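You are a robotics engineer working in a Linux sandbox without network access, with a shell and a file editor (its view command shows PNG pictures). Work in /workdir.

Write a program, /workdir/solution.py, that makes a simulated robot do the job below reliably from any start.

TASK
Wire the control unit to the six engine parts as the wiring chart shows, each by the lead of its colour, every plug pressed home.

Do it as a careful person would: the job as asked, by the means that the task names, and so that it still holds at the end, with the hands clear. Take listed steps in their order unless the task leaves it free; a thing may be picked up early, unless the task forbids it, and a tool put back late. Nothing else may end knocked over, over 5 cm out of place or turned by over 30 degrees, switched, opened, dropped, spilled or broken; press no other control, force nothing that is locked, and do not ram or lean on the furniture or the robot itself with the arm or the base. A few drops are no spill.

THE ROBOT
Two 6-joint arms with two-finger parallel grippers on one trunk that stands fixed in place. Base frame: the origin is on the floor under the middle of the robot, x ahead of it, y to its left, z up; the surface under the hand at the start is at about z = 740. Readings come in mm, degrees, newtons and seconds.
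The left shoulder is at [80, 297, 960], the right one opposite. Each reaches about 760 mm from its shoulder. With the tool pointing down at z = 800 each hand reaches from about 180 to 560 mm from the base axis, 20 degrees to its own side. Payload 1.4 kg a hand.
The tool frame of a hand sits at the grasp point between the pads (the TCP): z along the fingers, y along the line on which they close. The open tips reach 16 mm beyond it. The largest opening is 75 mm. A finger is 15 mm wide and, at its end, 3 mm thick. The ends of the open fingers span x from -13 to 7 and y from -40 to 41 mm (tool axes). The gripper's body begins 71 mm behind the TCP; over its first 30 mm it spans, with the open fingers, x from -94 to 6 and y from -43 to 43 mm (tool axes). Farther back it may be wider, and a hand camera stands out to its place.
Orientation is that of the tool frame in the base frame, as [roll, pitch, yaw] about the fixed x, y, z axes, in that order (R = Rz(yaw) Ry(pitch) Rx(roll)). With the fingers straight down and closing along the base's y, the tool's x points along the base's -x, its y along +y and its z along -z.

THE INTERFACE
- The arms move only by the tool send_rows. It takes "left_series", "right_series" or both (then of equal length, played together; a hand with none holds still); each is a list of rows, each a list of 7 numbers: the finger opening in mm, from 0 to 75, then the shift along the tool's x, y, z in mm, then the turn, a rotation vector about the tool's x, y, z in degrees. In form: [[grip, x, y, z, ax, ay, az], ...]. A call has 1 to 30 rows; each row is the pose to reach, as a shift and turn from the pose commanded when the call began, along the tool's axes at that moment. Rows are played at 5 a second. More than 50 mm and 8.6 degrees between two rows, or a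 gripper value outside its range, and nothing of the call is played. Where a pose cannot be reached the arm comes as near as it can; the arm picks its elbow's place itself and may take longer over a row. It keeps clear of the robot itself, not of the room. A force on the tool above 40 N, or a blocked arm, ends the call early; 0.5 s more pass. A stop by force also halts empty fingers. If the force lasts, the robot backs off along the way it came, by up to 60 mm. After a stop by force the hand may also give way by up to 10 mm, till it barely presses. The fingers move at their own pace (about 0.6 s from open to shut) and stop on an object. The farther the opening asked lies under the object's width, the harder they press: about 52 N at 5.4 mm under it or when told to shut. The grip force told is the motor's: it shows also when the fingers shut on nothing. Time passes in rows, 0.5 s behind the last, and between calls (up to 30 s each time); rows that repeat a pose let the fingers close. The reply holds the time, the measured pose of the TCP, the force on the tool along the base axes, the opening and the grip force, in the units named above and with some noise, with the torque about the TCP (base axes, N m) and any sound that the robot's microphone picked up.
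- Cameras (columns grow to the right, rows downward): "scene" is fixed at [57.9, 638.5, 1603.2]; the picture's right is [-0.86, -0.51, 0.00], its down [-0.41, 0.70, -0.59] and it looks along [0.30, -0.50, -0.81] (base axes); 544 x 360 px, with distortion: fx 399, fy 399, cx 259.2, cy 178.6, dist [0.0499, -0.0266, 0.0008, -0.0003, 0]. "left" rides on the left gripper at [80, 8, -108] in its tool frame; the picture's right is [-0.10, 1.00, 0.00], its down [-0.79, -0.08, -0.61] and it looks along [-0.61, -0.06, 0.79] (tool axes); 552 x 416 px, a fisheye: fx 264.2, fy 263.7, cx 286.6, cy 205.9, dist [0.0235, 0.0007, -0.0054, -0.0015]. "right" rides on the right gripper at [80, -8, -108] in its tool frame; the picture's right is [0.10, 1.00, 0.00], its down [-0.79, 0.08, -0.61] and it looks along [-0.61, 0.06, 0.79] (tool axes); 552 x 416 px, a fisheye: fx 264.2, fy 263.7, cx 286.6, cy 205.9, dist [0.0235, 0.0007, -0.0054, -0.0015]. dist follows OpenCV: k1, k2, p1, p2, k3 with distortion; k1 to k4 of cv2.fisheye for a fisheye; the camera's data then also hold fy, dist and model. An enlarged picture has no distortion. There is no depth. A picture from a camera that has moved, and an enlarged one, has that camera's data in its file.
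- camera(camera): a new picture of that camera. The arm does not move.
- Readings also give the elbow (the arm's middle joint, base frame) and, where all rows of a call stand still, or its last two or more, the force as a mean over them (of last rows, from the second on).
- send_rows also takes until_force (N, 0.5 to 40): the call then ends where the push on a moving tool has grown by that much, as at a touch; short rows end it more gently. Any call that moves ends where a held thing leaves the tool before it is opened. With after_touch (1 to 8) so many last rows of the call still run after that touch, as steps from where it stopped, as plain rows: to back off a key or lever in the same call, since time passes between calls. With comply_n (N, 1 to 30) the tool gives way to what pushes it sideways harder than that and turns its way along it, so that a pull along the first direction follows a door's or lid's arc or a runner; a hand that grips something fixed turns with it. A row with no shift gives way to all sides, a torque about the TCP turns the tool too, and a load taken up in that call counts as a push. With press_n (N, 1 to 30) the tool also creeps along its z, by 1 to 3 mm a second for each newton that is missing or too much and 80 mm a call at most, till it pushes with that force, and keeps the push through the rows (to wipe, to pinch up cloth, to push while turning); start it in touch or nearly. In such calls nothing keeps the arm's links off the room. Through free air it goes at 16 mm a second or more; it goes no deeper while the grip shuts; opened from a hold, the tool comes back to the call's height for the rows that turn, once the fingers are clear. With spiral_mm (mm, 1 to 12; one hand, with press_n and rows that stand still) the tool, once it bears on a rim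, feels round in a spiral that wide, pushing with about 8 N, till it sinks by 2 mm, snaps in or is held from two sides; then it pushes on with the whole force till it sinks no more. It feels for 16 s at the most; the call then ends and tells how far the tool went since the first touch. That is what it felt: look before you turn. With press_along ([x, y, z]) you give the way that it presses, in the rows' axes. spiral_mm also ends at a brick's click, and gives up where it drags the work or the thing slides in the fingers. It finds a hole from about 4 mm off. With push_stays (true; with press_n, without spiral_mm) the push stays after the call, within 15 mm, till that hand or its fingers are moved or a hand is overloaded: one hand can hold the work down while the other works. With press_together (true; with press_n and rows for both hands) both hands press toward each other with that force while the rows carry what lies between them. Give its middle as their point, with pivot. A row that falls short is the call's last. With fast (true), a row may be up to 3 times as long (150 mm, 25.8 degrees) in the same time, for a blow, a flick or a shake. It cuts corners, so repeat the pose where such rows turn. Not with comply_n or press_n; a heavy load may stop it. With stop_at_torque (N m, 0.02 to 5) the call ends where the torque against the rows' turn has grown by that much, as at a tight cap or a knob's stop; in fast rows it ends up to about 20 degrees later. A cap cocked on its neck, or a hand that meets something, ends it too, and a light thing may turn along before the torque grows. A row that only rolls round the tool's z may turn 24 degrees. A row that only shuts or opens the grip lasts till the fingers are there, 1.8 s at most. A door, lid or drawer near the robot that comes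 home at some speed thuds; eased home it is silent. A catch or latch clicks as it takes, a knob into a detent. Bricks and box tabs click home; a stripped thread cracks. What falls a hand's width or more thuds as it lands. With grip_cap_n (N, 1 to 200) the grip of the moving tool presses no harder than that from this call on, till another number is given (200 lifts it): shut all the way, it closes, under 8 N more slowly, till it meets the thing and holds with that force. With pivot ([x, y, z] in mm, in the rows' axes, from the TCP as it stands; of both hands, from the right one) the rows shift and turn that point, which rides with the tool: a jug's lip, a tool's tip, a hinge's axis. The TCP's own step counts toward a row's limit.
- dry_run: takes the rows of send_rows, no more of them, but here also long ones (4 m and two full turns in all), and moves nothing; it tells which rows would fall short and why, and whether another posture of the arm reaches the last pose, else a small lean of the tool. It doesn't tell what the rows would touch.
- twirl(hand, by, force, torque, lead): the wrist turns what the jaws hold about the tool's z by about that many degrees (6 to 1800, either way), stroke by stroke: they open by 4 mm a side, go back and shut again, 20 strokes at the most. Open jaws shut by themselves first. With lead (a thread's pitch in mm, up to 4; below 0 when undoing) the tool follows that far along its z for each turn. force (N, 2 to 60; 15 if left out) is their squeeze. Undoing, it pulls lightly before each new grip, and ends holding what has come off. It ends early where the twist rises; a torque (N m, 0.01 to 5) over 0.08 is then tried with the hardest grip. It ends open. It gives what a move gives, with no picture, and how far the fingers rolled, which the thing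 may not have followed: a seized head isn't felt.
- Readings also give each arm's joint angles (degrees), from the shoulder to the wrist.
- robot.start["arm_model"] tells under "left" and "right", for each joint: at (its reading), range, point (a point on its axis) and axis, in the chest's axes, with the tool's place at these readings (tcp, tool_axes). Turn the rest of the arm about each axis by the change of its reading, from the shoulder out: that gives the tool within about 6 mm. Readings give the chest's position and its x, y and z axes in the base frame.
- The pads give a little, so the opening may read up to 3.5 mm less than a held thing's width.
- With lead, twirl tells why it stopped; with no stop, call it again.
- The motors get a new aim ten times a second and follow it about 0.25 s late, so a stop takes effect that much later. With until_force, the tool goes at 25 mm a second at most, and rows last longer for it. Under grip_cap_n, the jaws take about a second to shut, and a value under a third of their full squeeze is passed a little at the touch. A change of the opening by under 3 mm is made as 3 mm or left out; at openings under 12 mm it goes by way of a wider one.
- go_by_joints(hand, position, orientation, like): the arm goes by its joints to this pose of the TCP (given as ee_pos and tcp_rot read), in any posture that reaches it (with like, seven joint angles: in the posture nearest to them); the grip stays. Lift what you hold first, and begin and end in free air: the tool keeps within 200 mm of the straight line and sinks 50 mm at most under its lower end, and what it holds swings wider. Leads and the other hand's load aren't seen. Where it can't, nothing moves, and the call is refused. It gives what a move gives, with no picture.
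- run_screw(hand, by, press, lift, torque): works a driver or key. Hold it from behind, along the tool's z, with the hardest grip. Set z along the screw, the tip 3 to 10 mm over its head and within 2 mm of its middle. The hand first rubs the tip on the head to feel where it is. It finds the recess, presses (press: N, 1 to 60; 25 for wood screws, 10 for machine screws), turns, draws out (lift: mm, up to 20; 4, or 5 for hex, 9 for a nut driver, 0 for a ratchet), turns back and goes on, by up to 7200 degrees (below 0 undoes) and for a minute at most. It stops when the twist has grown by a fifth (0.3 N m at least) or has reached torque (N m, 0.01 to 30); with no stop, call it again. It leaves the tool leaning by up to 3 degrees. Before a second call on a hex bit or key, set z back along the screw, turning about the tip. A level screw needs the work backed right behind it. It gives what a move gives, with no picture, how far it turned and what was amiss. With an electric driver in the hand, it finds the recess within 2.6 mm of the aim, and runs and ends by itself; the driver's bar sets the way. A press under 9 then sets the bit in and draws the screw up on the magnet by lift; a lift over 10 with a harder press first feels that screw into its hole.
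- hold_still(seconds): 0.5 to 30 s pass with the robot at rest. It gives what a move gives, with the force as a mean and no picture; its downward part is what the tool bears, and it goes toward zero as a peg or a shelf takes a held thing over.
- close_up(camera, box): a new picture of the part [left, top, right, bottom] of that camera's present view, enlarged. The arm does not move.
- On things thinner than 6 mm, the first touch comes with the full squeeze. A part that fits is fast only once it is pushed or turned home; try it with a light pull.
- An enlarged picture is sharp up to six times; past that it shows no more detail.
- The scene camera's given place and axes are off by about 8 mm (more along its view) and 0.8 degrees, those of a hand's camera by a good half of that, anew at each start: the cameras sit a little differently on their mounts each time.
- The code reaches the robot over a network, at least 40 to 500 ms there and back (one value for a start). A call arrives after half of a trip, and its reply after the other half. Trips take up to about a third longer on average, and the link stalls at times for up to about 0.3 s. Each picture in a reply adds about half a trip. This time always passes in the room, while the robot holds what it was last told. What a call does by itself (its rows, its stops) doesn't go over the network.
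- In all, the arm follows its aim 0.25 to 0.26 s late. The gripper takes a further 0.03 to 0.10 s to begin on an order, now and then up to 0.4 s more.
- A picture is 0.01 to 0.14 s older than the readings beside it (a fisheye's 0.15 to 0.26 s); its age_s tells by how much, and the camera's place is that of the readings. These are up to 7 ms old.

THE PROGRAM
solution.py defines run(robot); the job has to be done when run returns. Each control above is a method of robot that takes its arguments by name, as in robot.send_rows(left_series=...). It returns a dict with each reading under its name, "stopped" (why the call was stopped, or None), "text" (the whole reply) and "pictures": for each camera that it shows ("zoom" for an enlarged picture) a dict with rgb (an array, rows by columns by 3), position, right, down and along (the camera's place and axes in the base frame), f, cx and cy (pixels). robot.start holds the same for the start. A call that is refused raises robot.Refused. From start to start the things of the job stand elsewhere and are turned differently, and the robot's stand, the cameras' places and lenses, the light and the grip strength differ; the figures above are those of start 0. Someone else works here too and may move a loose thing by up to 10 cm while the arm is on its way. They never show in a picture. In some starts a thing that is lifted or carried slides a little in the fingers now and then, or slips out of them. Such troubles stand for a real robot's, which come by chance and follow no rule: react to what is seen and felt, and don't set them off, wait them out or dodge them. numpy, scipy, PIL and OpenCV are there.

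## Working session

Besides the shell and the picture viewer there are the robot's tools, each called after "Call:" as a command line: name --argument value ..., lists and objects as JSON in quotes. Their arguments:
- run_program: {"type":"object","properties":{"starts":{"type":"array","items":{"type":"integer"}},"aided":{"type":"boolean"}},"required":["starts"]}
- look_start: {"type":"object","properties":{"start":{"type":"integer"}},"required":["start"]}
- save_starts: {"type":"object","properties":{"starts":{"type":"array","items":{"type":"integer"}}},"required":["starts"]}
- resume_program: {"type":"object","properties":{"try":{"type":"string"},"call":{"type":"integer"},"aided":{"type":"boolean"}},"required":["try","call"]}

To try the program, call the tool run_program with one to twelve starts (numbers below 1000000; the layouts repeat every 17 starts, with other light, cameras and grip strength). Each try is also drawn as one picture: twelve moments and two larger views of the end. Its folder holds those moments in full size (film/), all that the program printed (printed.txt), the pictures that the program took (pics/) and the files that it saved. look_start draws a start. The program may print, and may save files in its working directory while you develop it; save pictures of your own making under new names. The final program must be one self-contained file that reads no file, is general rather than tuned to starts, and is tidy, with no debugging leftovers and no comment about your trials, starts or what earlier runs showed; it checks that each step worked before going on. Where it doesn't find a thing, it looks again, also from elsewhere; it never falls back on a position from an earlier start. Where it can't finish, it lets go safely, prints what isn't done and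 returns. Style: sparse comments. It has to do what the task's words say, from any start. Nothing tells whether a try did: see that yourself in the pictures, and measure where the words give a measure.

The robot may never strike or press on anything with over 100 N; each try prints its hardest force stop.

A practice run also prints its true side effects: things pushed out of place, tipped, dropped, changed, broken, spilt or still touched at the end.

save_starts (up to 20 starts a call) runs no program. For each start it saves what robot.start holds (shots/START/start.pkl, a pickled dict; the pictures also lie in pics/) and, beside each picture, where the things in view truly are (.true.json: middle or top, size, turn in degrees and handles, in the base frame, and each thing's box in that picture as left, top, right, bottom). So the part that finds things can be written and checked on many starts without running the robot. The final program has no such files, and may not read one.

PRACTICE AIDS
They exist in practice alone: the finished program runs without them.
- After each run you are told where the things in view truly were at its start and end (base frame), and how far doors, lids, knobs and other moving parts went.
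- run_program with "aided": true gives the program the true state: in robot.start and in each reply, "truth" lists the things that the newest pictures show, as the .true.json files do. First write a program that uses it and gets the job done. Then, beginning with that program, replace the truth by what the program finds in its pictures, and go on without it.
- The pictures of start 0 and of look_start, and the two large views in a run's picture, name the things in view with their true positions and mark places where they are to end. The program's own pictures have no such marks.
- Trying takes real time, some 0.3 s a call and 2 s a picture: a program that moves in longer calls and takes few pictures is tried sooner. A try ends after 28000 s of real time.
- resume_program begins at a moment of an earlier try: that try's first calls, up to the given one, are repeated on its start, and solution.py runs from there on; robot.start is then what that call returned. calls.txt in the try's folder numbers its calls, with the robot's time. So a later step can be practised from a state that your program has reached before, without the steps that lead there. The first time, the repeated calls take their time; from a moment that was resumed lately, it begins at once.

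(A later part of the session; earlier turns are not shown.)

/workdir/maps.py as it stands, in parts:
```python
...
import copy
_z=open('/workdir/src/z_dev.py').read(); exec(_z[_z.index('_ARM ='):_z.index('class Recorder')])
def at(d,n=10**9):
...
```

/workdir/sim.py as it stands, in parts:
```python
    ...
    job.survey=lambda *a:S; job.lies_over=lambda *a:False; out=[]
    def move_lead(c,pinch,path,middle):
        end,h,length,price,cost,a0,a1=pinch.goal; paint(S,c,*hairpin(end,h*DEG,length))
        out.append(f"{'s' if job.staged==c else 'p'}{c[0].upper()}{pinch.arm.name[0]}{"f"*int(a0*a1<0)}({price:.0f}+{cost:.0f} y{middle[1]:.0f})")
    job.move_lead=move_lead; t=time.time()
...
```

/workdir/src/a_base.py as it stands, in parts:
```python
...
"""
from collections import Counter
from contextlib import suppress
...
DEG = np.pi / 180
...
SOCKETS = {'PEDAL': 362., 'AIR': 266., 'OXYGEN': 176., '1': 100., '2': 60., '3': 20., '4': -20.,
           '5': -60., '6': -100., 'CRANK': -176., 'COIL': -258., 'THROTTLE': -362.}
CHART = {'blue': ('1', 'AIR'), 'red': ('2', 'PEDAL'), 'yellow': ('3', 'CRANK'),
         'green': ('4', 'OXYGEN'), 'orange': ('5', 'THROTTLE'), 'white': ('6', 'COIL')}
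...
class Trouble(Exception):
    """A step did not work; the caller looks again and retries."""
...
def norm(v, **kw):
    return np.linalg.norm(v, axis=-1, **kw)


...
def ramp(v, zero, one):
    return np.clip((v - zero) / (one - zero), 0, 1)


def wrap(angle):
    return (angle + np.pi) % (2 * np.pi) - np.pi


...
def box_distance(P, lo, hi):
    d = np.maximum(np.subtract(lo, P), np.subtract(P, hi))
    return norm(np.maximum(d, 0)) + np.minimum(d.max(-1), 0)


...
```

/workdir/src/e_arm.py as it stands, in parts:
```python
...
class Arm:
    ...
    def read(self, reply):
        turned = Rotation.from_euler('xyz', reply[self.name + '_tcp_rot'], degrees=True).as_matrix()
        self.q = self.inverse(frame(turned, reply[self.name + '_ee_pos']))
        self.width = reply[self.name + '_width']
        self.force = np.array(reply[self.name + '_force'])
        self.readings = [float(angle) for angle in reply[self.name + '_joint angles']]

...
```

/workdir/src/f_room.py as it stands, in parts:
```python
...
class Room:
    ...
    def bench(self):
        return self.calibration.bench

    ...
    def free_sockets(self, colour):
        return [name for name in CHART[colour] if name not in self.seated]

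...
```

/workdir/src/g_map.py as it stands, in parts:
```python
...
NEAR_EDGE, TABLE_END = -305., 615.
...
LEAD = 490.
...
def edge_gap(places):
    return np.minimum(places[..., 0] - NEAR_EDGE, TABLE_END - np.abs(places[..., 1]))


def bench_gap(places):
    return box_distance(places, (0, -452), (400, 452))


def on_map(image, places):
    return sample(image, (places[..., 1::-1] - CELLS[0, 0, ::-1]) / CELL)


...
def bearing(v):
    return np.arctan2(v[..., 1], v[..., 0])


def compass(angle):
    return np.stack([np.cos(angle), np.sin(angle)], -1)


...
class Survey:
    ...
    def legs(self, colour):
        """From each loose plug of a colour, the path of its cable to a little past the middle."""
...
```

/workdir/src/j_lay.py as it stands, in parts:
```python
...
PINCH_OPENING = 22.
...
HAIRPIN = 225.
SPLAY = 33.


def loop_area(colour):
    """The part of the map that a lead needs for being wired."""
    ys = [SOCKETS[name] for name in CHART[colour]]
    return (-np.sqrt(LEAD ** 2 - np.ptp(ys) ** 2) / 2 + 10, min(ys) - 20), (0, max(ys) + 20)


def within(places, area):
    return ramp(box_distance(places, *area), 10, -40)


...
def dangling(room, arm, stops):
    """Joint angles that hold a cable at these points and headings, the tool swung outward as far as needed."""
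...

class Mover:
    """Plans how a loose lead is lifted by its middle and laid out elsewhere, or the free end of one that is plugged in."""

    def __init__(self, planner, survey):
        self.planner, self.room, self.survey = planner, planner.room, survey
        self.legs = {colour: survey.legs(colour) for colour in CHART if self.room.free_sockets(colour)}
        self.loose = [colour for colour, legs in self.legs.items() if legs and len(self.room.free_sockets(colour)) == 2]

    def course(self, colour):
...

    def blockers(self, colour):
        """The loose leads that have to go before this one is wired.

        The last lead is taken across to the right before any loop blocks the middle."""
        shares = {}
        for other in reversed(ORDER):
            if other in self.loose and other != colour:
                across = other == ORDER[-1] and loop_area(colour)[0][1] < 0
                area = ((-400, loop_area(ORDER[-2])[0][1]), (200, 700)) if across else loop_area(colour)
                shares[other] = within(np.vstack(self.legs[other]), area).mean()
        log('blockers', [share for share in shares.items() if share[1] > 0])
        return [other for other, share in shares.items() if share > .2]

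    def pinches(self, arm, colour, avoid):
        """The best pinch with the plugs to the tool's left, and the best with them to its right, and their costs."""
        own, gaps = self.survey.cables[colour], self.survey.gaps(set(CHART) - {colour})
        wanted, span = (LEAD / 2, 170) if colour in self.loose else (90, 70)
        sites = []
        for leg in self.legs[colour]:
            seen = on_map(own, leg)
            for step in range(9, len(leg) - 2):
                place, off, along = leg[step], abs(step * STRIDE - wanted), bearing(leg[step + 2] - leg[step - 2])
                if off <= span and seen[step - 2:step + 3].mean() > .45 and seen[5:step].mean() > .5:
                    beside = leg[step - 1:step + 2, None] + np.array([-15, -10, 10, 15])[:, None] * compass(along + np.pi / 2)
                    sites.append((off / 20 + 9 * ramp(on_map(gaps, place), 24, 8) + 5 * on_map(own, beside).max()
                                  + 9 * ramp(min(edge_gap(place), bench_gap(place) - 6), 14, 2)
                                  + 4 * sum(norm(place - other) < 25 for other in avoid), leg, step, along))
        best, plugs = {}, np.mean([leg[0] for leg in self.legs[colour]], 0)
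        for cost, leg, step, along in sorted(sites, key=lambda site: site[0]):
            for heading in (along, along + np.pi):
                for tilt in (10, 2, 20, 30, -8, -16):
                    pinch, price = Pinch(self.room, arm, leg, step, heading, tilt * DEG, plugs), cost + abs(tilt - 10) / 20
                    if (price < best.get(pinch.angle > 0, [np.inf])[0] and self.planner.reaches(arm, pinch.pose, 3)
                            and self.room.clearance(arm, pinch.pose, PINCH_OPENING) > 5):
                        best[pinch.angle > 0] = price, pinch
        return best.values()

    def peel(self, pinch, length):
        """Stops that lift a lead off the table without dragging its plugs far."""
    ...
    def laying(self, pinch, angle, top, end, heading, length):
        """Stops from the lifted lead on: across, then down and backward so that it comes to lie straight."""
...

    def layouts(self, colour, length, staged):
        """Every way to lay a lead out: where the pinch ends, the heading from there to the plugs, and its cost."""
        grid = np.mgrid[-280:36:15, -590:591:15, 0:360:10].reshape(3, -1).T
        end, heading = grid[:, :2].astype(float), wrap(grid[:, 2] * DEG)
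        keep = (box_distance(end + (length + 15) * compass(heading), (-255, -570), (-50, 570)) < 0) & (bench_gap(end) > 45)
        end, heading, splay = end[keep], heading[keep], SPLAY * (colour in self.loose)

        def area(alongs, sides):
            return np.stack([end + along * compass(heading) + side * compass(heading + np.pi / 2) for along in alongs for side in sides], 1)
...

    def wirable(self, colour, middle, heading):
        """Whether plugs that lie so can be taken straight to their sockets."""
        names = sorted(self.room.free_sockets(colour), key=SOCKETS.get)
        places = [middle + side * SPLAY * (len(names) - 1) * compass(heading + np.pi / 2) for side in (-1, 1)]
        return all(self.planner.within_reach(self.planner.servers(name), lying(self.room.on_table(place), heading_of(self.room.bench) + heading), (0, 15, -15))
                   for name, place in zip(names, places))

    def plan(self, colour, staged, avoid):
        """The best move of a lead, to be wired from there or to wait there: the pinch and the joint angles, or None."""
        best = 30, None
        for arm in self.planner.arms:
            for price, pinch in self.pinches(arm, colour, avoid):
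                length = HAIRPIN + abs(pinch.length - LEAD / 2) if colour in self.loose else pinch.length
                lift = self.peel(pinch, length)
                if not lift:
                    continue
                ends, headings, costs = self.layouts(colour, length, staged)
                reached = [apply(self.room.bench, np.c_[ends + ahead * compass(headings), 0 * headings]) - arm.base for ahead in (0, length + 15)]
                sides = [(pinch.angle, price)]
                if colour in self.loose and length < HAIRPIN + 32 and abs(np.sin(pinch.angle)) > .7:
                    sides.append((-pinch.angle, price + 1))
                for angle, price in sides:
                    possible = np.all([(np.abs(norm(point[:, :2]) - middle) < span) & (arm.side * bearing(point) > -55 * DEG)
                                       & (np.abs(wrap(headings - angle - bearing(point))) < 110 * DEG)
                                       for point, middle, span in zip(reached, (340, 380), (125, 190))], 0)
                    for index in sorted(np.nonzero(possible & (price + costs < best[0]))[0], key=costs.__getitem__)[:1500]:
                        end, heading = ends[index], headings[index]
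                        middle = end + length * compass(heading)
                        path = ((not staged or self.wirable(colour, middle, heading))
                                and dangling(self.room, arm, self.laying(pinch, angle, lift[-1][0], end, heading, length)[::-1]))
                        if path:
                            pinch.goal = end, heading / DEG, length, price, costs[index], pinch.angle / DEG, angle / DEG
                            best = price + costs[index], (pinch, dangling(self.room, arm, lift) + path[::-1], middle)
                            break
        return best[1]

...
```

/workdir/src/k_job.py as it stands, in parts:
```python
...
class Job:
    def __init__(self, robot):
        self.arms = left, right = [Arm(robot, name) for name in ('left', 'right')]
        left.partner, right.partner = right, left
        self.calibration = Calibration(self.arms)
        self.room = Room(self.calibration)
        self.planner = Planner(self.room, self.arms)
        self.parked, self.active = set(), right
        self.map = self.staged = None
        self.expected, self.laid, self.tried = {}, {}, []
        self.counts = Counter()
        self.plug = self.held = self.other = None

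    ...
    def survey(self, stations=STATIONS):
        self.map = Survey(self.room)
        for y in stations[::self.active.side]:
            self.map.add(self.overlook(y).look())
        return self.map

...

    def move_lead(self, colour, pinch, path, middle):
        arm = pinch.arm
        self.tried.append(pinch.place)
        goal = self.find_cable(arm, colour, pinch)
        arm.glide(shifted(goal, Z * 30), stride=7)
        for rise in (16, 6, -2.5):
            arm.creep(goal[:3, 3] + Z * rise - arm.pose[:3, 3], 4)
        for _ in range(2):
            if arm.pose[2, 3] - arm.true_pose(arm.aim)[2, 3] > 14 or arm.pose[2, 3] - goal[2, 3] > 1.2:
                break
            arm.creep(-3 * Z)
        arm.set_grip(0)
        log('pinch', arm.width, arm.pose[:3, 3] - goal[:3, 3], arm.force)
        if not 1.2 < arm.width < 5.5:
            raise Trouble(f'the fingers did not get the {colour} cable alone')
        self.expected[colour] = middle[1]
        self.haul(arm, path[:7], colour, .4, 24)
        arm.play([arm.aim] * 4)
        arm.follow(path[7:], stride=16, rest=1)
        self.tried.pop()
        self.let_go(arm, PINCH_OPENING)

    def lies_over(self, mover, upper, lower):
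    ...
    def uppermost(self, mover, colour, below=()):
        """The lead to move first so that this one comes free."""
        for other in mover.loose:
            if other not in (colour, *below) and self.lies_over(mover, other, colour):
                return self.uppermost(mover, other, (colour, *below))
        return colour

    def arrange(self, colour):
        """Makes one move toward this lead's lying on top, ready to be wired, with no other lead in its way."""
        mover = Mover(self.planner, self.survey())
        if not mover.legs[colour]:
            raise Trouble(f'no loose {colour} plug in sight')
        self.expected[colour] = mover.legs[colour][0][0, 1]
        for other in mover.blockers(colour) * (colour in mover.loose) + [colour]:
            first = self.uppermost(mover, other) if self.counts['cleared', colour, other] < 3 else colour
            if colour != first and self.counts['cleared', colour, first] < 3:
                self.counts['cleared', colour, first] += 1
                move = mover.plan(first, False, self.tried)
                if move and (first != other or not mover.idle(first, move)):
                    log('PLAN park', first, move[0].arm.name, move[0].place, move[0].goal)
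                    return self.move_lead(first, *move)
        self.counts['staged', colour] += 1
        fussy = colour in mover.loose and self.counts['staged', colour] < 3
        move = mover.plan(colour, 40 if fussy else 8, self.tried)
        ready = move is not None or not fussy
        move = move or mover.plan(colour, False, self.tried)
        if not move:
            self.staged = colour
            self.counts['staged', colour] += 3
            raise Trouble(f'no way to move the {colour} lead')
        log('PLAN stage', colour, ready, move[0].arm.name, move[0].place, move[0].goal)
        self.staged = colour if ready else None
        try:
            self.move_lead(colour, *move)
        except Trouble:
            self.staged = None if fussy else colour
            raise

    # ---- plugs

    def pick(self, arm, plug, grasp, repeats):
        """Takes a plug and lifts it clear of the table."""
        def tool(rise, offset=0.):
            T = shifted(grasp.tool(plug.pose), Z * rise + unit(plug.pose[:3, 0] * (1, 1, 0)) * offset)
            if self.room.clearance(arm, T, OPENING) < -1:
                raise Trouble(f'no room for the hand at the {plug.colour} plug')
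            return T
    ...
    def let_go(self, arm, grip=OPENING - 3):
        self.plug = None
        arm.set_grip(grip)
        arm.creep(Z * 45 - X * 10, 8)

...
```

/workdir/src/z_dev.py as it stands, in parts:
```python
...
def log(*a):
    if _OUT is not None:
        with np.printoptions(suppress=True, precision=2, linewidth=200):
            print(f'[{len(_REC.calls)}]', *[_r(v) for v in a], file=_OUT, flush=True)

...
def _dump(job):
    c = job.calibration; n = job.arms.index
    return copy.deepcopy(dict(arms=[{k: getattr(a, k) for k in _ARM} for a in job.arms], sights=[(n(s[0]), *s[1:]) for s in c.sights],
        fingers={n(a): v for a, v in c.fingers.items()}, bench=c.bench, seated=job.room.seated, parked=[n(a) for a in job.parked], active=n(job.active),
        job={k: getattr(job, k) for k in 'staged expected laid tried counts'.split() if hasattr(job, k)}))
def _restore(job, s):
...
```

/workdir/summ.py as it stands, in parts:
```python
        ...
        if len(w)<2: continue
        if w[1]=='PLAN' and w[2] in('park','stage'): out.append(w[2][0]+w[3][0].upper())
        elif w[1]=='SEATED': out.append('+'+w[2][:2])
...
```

View /workdir/v/m.png

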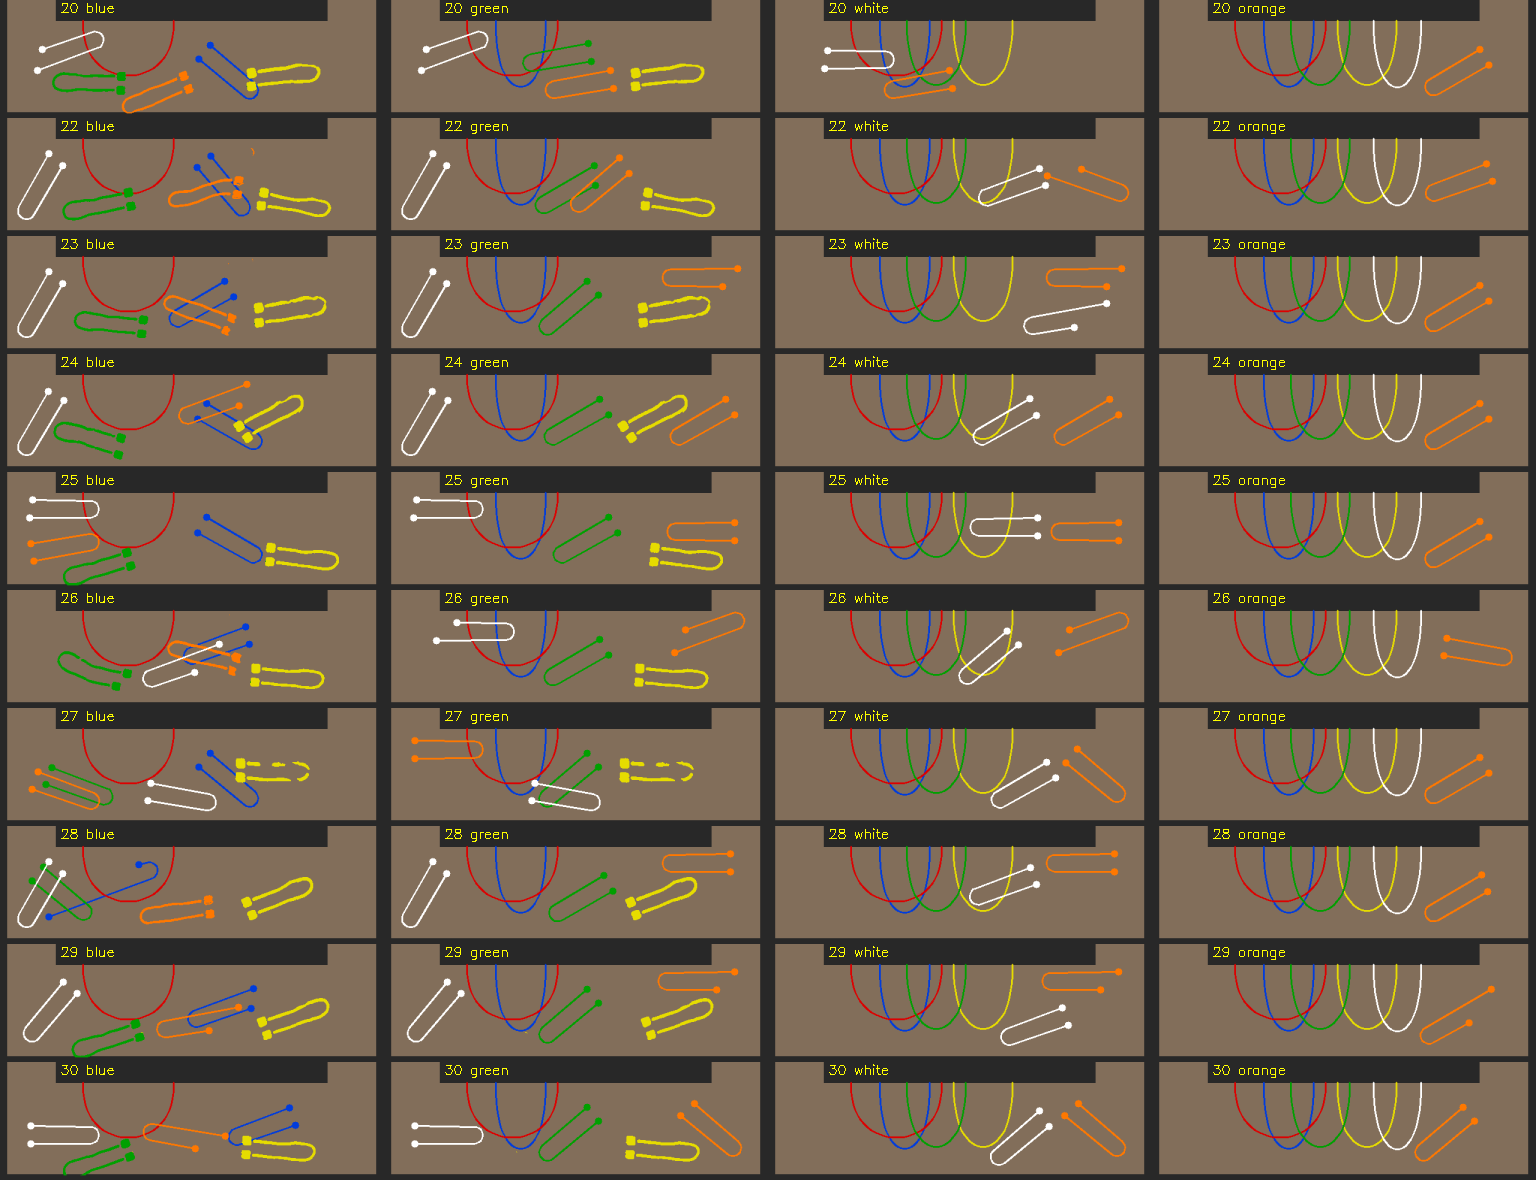

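```bash
cd /workdir; python3 - <<'E'
p='src/j_lay.py'; s=open(p).read()
a=s.index('    def blockers'); b=s.index('    def pinches')
s=s[:a]+'''    def must_cross(self, colour):
        """The last leads wait at the right: one from the start, the other before any loop blocks the middle."""
        earlier = self.earlier(colour)
        return bool(earlier) and (colour == ORDER[-1] or colour == ORDER[-2] and loop_area(earlier[0])[0][1] < 0)

    def earlier(self, colour):
        return [other for other in ORDER[:ORDER.index(colour)] if other in self.legs]

    def needed(self, colour):
        """The parts of the map that a waiting lead has to keep out of, the most pressing first."""
        areas = [loop_area(other) for other in self.earlier(colour)]
        return [((-400, areas[-1][0][1]), (200, 700))] if self.must_cross(colour) else areas

    def blockers(self, colour):
        """The loose leads that have to go before this one is wired."""
        shares = {other: within(np.vstack(self.legs[other]), self.needed(other)[0] if self.must_cross(other) else loop_area(colour)).mean()
                  for other in reversed(ORDER) if other in self.loose and other != colour}
        log('blockers', [share for share in shares.items() if share[1] > 0])
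        return [other for other, share in shares.items() if share > .2]

'''+s[b:]
a=s.index('    def layouts'); b=s.index('    def wirable')
s=s[:a]+'''    def layout_cost(self, colour, layouts, staged):
        """The cost of lying so: ready to be wired, or waiting clear of the leads that come earlier."""
        others, earlier = set(CHART) - {colour}, self.earlier(colour)
        gaps, middle = self.survey.gaps(others), layouts.middle
        sockets = np.array([(-35, SOCKETS[name]) for name in self.room.free_sockets(colour)])
        far = norm(middle[:, None] - sockets)
        cost = layouts.exposure + 2 * layouts.overlap(gaps) + 6 * layouts.overlap(self.survey.gaps(earlier))
        if not staged:
            needed = [within(layouts.whole, area).mean(1) for area in self.needed(colour)] + [0 * cost]
            away = (layouts.whole[..., 1].mean(1) + TABLE_END) / 80 if self.must_cross(colour) else far.mean(1) / 400
            return (cost + away + 14 * needed[0] + 12 * np.max(needed, 0) + 2 * ramp(on_map(gaps, layouts.end), 40, 10)
                    + 3 * ramp(edge_gap(layouts.whole).min(1), 45, 5))
        room = on_map(gaps, layouts.plugs)
        cost += (6 * ramp(room, 24, 2).mean(1) + 2 * ramp(room.min(1), 20, 0) + 4 * ramp(layouts.plugs[..., 0].max(1), -60, -20)
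                 + 2 * ramp(np.abs(layouts.heading), 45 * DEG, 120 * DEG) + 8 * ramp(far.max(1), 280, 580) + far.min(1) / 200)
        for other in others - set(self.legs):
            cost += 10 * ramp(box_distance(layouts.plugs, *loop_area(other)).min(1), 30, -15)
        for name in set(CHART[colour]) & set(self.room.seated):
            start, slack = np.array([-60, SOCKETS[name]]), LEAD - layouts.length
            cost += (50 * ramp(np.maximum(norm(middle - start) + 40, norm(layouts.end - start)), slack - 110, slack - 60)
                     + 3 * ramp(norm(middle - start) - norm(layouts.end - start), 0, -layouts.length)
                     + 5 * ramp(np.abs(middle[:, 1] - start[1]), 80, 30))
        return cost

    def passing_cost(self, colour, layouts, arm):
        """The cost of lying so that this arm can take the lead over."""
        gaps = self.survey.gaps(set(CHART) - {colour})
        reach = layouts.in_base(self.room, 0) - arm.base[:2]
        return (6 + layouts.exposure + 3 * layouts.overlap(gaps) + 4 * ramp(on_map(gaps, layouts.end), 40, 10)
                + 30 * ramp(np.abs(norm(reach) - 340), 90, 120) + 30 * ramp(-arm.side * bearing(reach), 44 * DEG, 54 * DEG))

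'''+s[b:]
s=s.replace('''class Mover:''','''class Layouts:
    """Every way to lay a lead out: where the pinch ends, and the heading from there to the plugs."""

    def __init__(self, length, splay):
        grid = np.mgrid[-280:36:15, -590:591:15, 0:360:10].reshape(3, -1).T
        end, heading = grid[:, :2].astype(float), wrap(grid[:, 2] * DEG)
        keep = (box_distance(end + (length + 15) * compass(heading), (-255, -570), (-50, 570)) < 0) & (bench_gap(end) > 45)
        self.length, self.end, self.heading = length, end[keep], heading[keep]
        self.plugs = self.places(length + np.array([-30, -5, 20]), (-splay - 12, -splay + 10, splay - 10, splay + 12))
        self.whole = np.concatenate([self.plugs, self.places(np.linspace(0, length - 50, 6), (-.8 * splay, .8 * splay))], 1)
        self.middle = self.plugs.mean(1)
        self.exposure = (2 * ramp(np.minimum(edge_gap(self.whole), bench_gap(self.whole)).min(1), 30, 0)
                         + 5 * ramp(edge_gap(self.plugs).min(1), 55, 10))

    def places(self, alongs, sides):
        ahead, left = compass(self.heading), compass(self.heading + np.pi / 2)
        return np.stack([self.end + along * ahead + side * left for along in alongs for side in sides], 1)

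    def in_base(self, room, along):
        return self.places([along], [0])[:, 0] @ room.bench[:2, :2].T + room.bench[:2, 3]

    def overlap(self, gaps):
        near = ramp(on_map(gaps, self.whole), 25, 5)
        return near.mean(1) + near.max(1) / 2


class Mover:''')
a=s.index('    def plan(')
s=s[:a]+'''    def routes(self, pinch, lift, layouts, costs, whole, limit):
        """For each side to which the lead may be laid, the layouts that the arm seems to reach, the cheapest first."""
        arm, found = pinch.arm, []
        flips = whole and layouts.length < HAIRPIN + 32 and abs(np.sin(pinch.angle)) > .7
        reaches = [layouts.in_base(self.room, along) - arm.base[:2] for along in (0, layouts.length + 15)]
        for angle, extra in ((pinch.angle, 0), (-pinch.angle, 1))[:1 + flips]:
            possible = np.all([(np.abs(norm(reach) - middle) < span) & (arm.side * bearing(reach) > -55 * DEG)
                               & (np.abs(wrap(layouts.heading - angle - bearing(reach))) < 110 * DEG)
                               for reach, middle, span in zip(reaches, (340, 380), (125, 190))], 0)
            found += [(costs[index] + extra, index, angle) for index in np.nonzero(possible & (costs + extra < limit))[0]]
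        return sorted(found)[:2500]

    def plan(self, colour, staged, may_pass, avoid):
        """The best move of a lead, or None. It may end short of its aim, where the other arm takes the lead over."""
        best, lowest, whole = None, 36, colour in self.loose
        for arm in self.planner.arms:
            for price, pinch in self.pinches(arm, colour, avoid):
                length = HAIRPIN + abs(pinch.length - LEAD / 2) if whole else pinch.length
                lift = self.peel(pinch, length)
                if not lift:
                    continue
                layouts = Layouts(length, SPLAY * whole)
                for passing in (False, True)[:1 + (may_pass and whole)]:
                    costs = self.passing_cost(colour, layouts, arm.partner) if passing else self.layout_cost(colour, layouts, staged)
                    for cost, index, angle in self.routes(pinch, lift, layouts, costs + price * (1 - .5 * passing), whole, lowest):
                        end, heading, middle = layouts.end[index], layouts.heading[index], layouts.middle[index]
                        path = ((passing or not staged or self.wirable(colour, middle, heading))
                                and dangling(self.room, arm, self.laying(pinch, angle, lift[-1][0], end, heading, length)[::-1]))
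                        if path:
                            pinch.goal = end, heading / DEG, length, price, cost, pinch.angle / DEG, angle / DEG
                            best, lowest = Move(colour, pinch, dangling(self.room, arm, lift) + path[::-1], middle, passing), cost
                            break
        return best

    def idle(self, move):
        """Whether a move would leave a lead about where it is."""
        return not move.passing and norm(np.mean([leg[0] for leg in self.legs[move.colour]], 0) - move.plugs) < 40


'''
s=s.replace("def routes(self, pinch, lift, layouts","def routes(self, pinch, layouts").replace("self.routes(pinch, lift, layouts","self.routes(pinch, layouts")
s=s.replace("SPLAY = 33.\n","SPLAY = 33.\nMove = namedtuple('Move', 'colour pinch path plugs passing')\n")
open(p,'w').write(s)
p='src/a_base.py'; s=open(p).read(); s=s.replace("import Counter","import Counter, namedtuple"); open(p,'w').write(s)
p='src/k_job.py'; s=open(p).read()
s=s.replace('''    def move_lead(self, colour, pinch, path, middle):
        arm = pinch.arm
''','''    def move_lead(self, move):
        colour, pinch, path = move.colour, move.pinch, move.path
        arm = pinch.arm
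        log('PLAN', 'hop' if move.passing else 'stage' if self.staged == colour else 'park', colour, arm.name, pinch.place, pinch.goal)
''').replace("self.expected[colour] = middle[1]","self.expected[colour] = move.plugs[1]")
s=s.replace('''        self.tried.pop()
        self.let_go(arm, PINCH_OPENING)''','''        self.tried.pop()
        self.passed = colour if move.passing else None
        self.let_go(arm, PINCH_OPENING)''')
s=s.replace("self.map = self.staged = None","self.map = self.staged = self.passed = None")
a=s.index("        for other in mover.blockers(colour)"); b=s.index('    # ---- plugs')
s=s[:a]+'''        for other in mover.blockers(colour) * (colour in mover.loose) + [colour]:
            first = self.uppermost(mover, other) if self.counts['cleared', colour, other] < 4 else colour
            if colour != first and self.counts['cleared', colour, first] < 4:
                self.counts['cleared', colour, first] += 1
                move = mover.plan(first, False, first != self.passed, self.tried)
                if move and (first != other or not mover.idle(move)):
                    return self.move_lead(move)
        self.counts['staged', colour] += 1
        patient = self.counts['staged', colour] < 4
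        move = mover.plan(colour, True, patient and colour != self.passed, self.tried)
        if not move:
            self.staged = colour
            self.counts['staged', colour] += 3
            raise Trouble(f'no way to move the {colour} lead')
        self.staged = None if move.passing else colour
        try:
            self.move_lead(move)
        except Trouble:
            self.staged = None if patient else colour
            raise

'''+s[b:]
open(p,'w').write(s)
p='src/z_dev.py'; s=open(p).read(); s=s.replace("'staged expected","'staged passed expected"); open(p,'w').write(s)
p='sim.py'; s=open(p).read()
s=s.replace("def move_lead(c,pinch,path,middle):","def move_lead(m):\n        c,pinch,path,middle,hop=m; job.passed=c if hop else None").replace("{'s' if job.staged==c else 'p'}","{'h' if hop else 's' if job.staged==c else 'p'}").replace("{price:.0f}+{cost:.0f}","{cost:.0f}")
open(p,'w').write(s)
p='summ.py'; s=open(p).read(); s=s.replace("('park','stage')","('park','stage','hop')"); open(p,'w').write(s)
E
(N=1 python3 sim.py 027_start2{0,2,3,4,5} & N=2 python3 sim.py 027_start2{6,7,8,9} 027_start30; wait) 2>&1 | tail -20; python3 -c "
import cv2,numpy as np;cv2.imwrite('v/m.png',np.vstack([cv2.imread('v/m1.png'),cv2.imread('v/m2.png')]))"
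```

```text
20 hOlf(11 y80) pOr(7 y-470) pWl(6 y417) sRl(1 y89) sBr(3 y-46) hWlf(9 y62) pWr(4 y-235) sGl(1 y-54) sYr(1 y-136) sWrf(2 y-309) sOr(2 y-361) 13
22 hOlf(9 y112) pOrf(5 y-530) pWl(4 y453) sRl(4 y351) sBr(5 y-46) hWl(9 y181) pWr(3 y-450) sGl(2 y-104) sYr(2 y-139) sWr(1 y-361) sOr(2 y-361) 15
23 pOr(6 y-465) pWl(4 y453) sRl(8 y305) sBr(3 y-44) hWl(9 y190) pWr(4 y-525) sGl(1 y-54) sYr(1 y-181) sWr(1 y-309) sOr(2 y-361) 13
24 hOl(12 y136) pOr(3 y-391) pWl(6 y463) sRl(1 y112) sBr(4 y-39) hWlf(8 y67) pWr(3 y-507) sGl(1 y-99) sYr(1 y-129) sWr(2 y-309) sOr(2 y-354) 15
25 pOl(33 y-285) pOr(7 y-515) pWl(4 y453) sRl(2 y97) sBr(3 y-39) hWl(7 y31) pWr(5 y-223) sGl(2 y-121) sYr(5 y-133) sWr(2 y-278) sOr(2 y-343) 16
26 pOr(3 y-535) hWl(9 y176) sRl(4 y325) sBr(11 y-40) pWr(4 y-525) sGl(1 y-91) sYr(3 y-109) sWr(6 y-252) sOr(2 y-361) 16
27 hOl(9 y106) pOr(2 y-540) pWlf(4 y517) pGl(3 y472) sRl(3 y100) sBr(3 y-46) hWl(9 y154) pWr(3 y-507) sGl(1 y-54) sYr(1 y-121) sWr(1 y-294) sOrf(3 y-361) 13
28 hOlf(13 y76) pOr(3 y-515) pWl(5 y453) pGl(3 y511) sRl(1 y111) hBl(13 y244) sBl(3 y-61) hWlf(8 y52) pWr(5 y-440) sGl(1 y-99) sYr(1 y-129) sWr(2 y-365) sOr(2 y-361) 17
29 hOl(9 y165) pOr(8 y-506) pWl(4 y455) sRr(2 y59) sBr(5 y-50) hWl(9 y186) pWr(4 y-525) sGl(2 y-54) sYr(1 y-125) sWr(1 y-309) sOrf(3 y-361) 14
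30 pOl(25 y-330) pOr(6 y-485) pWlf(6 y530) sRl(2 y104) sBr(5 y-53) hWl(8 y7) pWr(3 y-432) sGl(1 y-54) sYr(1 y-121) sWr(1 y-339) sOr(3 y-371) 14
```

View /workdir/v/m.png

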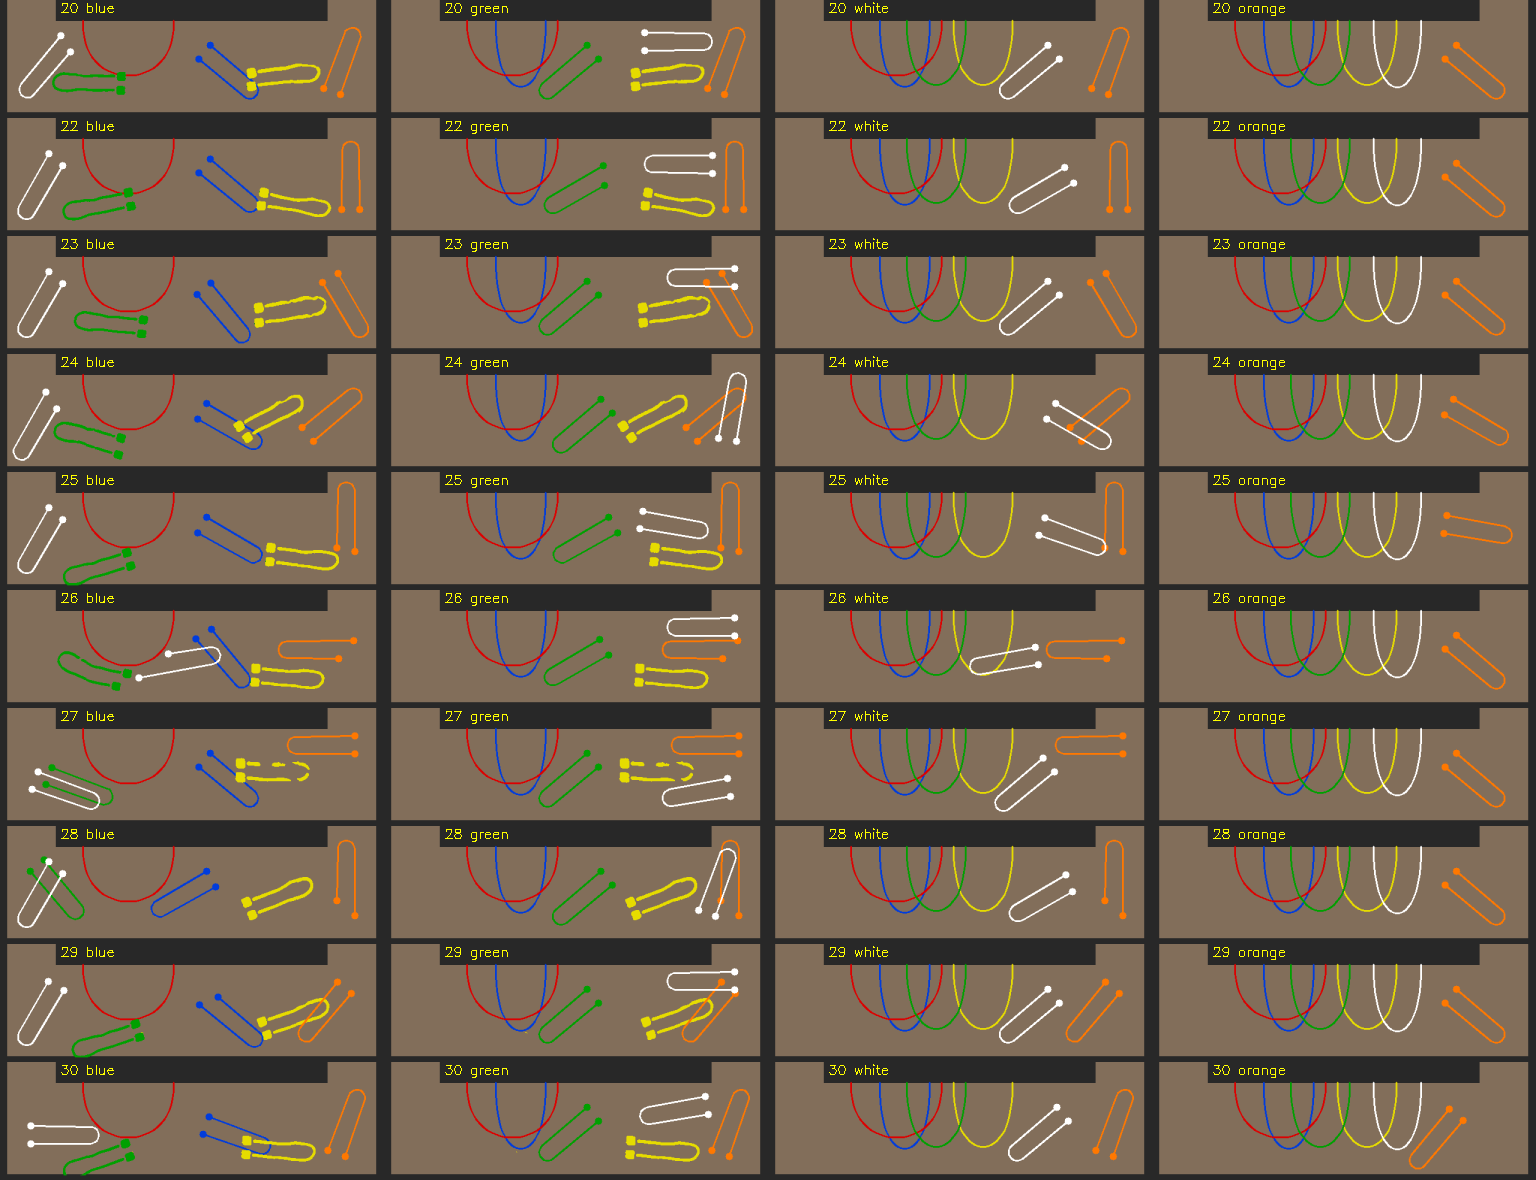

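```bash
cd /workdir && cat build.sh && ./build.sh && wc -l src/*.py solution.py && cat resume.txt; ls
```

```text
#!/bin/bash
# usage: build.sh [extra file]  -> dev build
cd /workdir; cat src/[a-y]_*.py $1 src/z_dev.py > solution.py; python3 -m py_compile solution.py && wc -l solution.py
2183 solution.py
   141 src/a_base.py
   215 src/b_view.py
   100 src/c_bench.py
   141 src/d_plug.py
   264 src/e_arm.py
   101 src/f_room.py
   121 src/g_map.py
    63 src/h_find.py
   147 src/i_plan.py
   252 src/j_lay.py
   554 src/k_job.py
    84 src/z_dev.py
  2183 solution.py
  4366 total
025_start2 936
023_start5 374
__pycache__
ba.pkl
build.sh
colours.pkl
dev.py
exp
flat.pkl
ins.py
key.sh
last.sh
maps.py
mkstates.py
mont.py
old
pics
pics.py
resume.txt
rng.sh
runs
shots
sim.py
solution.py
src
start0
summ.py
t1.py
t10.py
t11.py
t12.py
t13.py
t14.py
t15.py
t16.py
t17.py
t18.py
t19.py
t2.py
t20.py
t21.py
t22.py
t23.py
t24.py
t25.py
t26.py
t27.py
t28.py
t29.py
t3.py
t30.py
t31.py
t32.py
t33.py
t34.py
t35.py
t36.py
t37.py
t38.py
t39.py
t4.py
t40.py
t5.py
t6.py
t7.py
t8.py
t9.py
v
x1.py
x2.py
x3.py
x4.py
```

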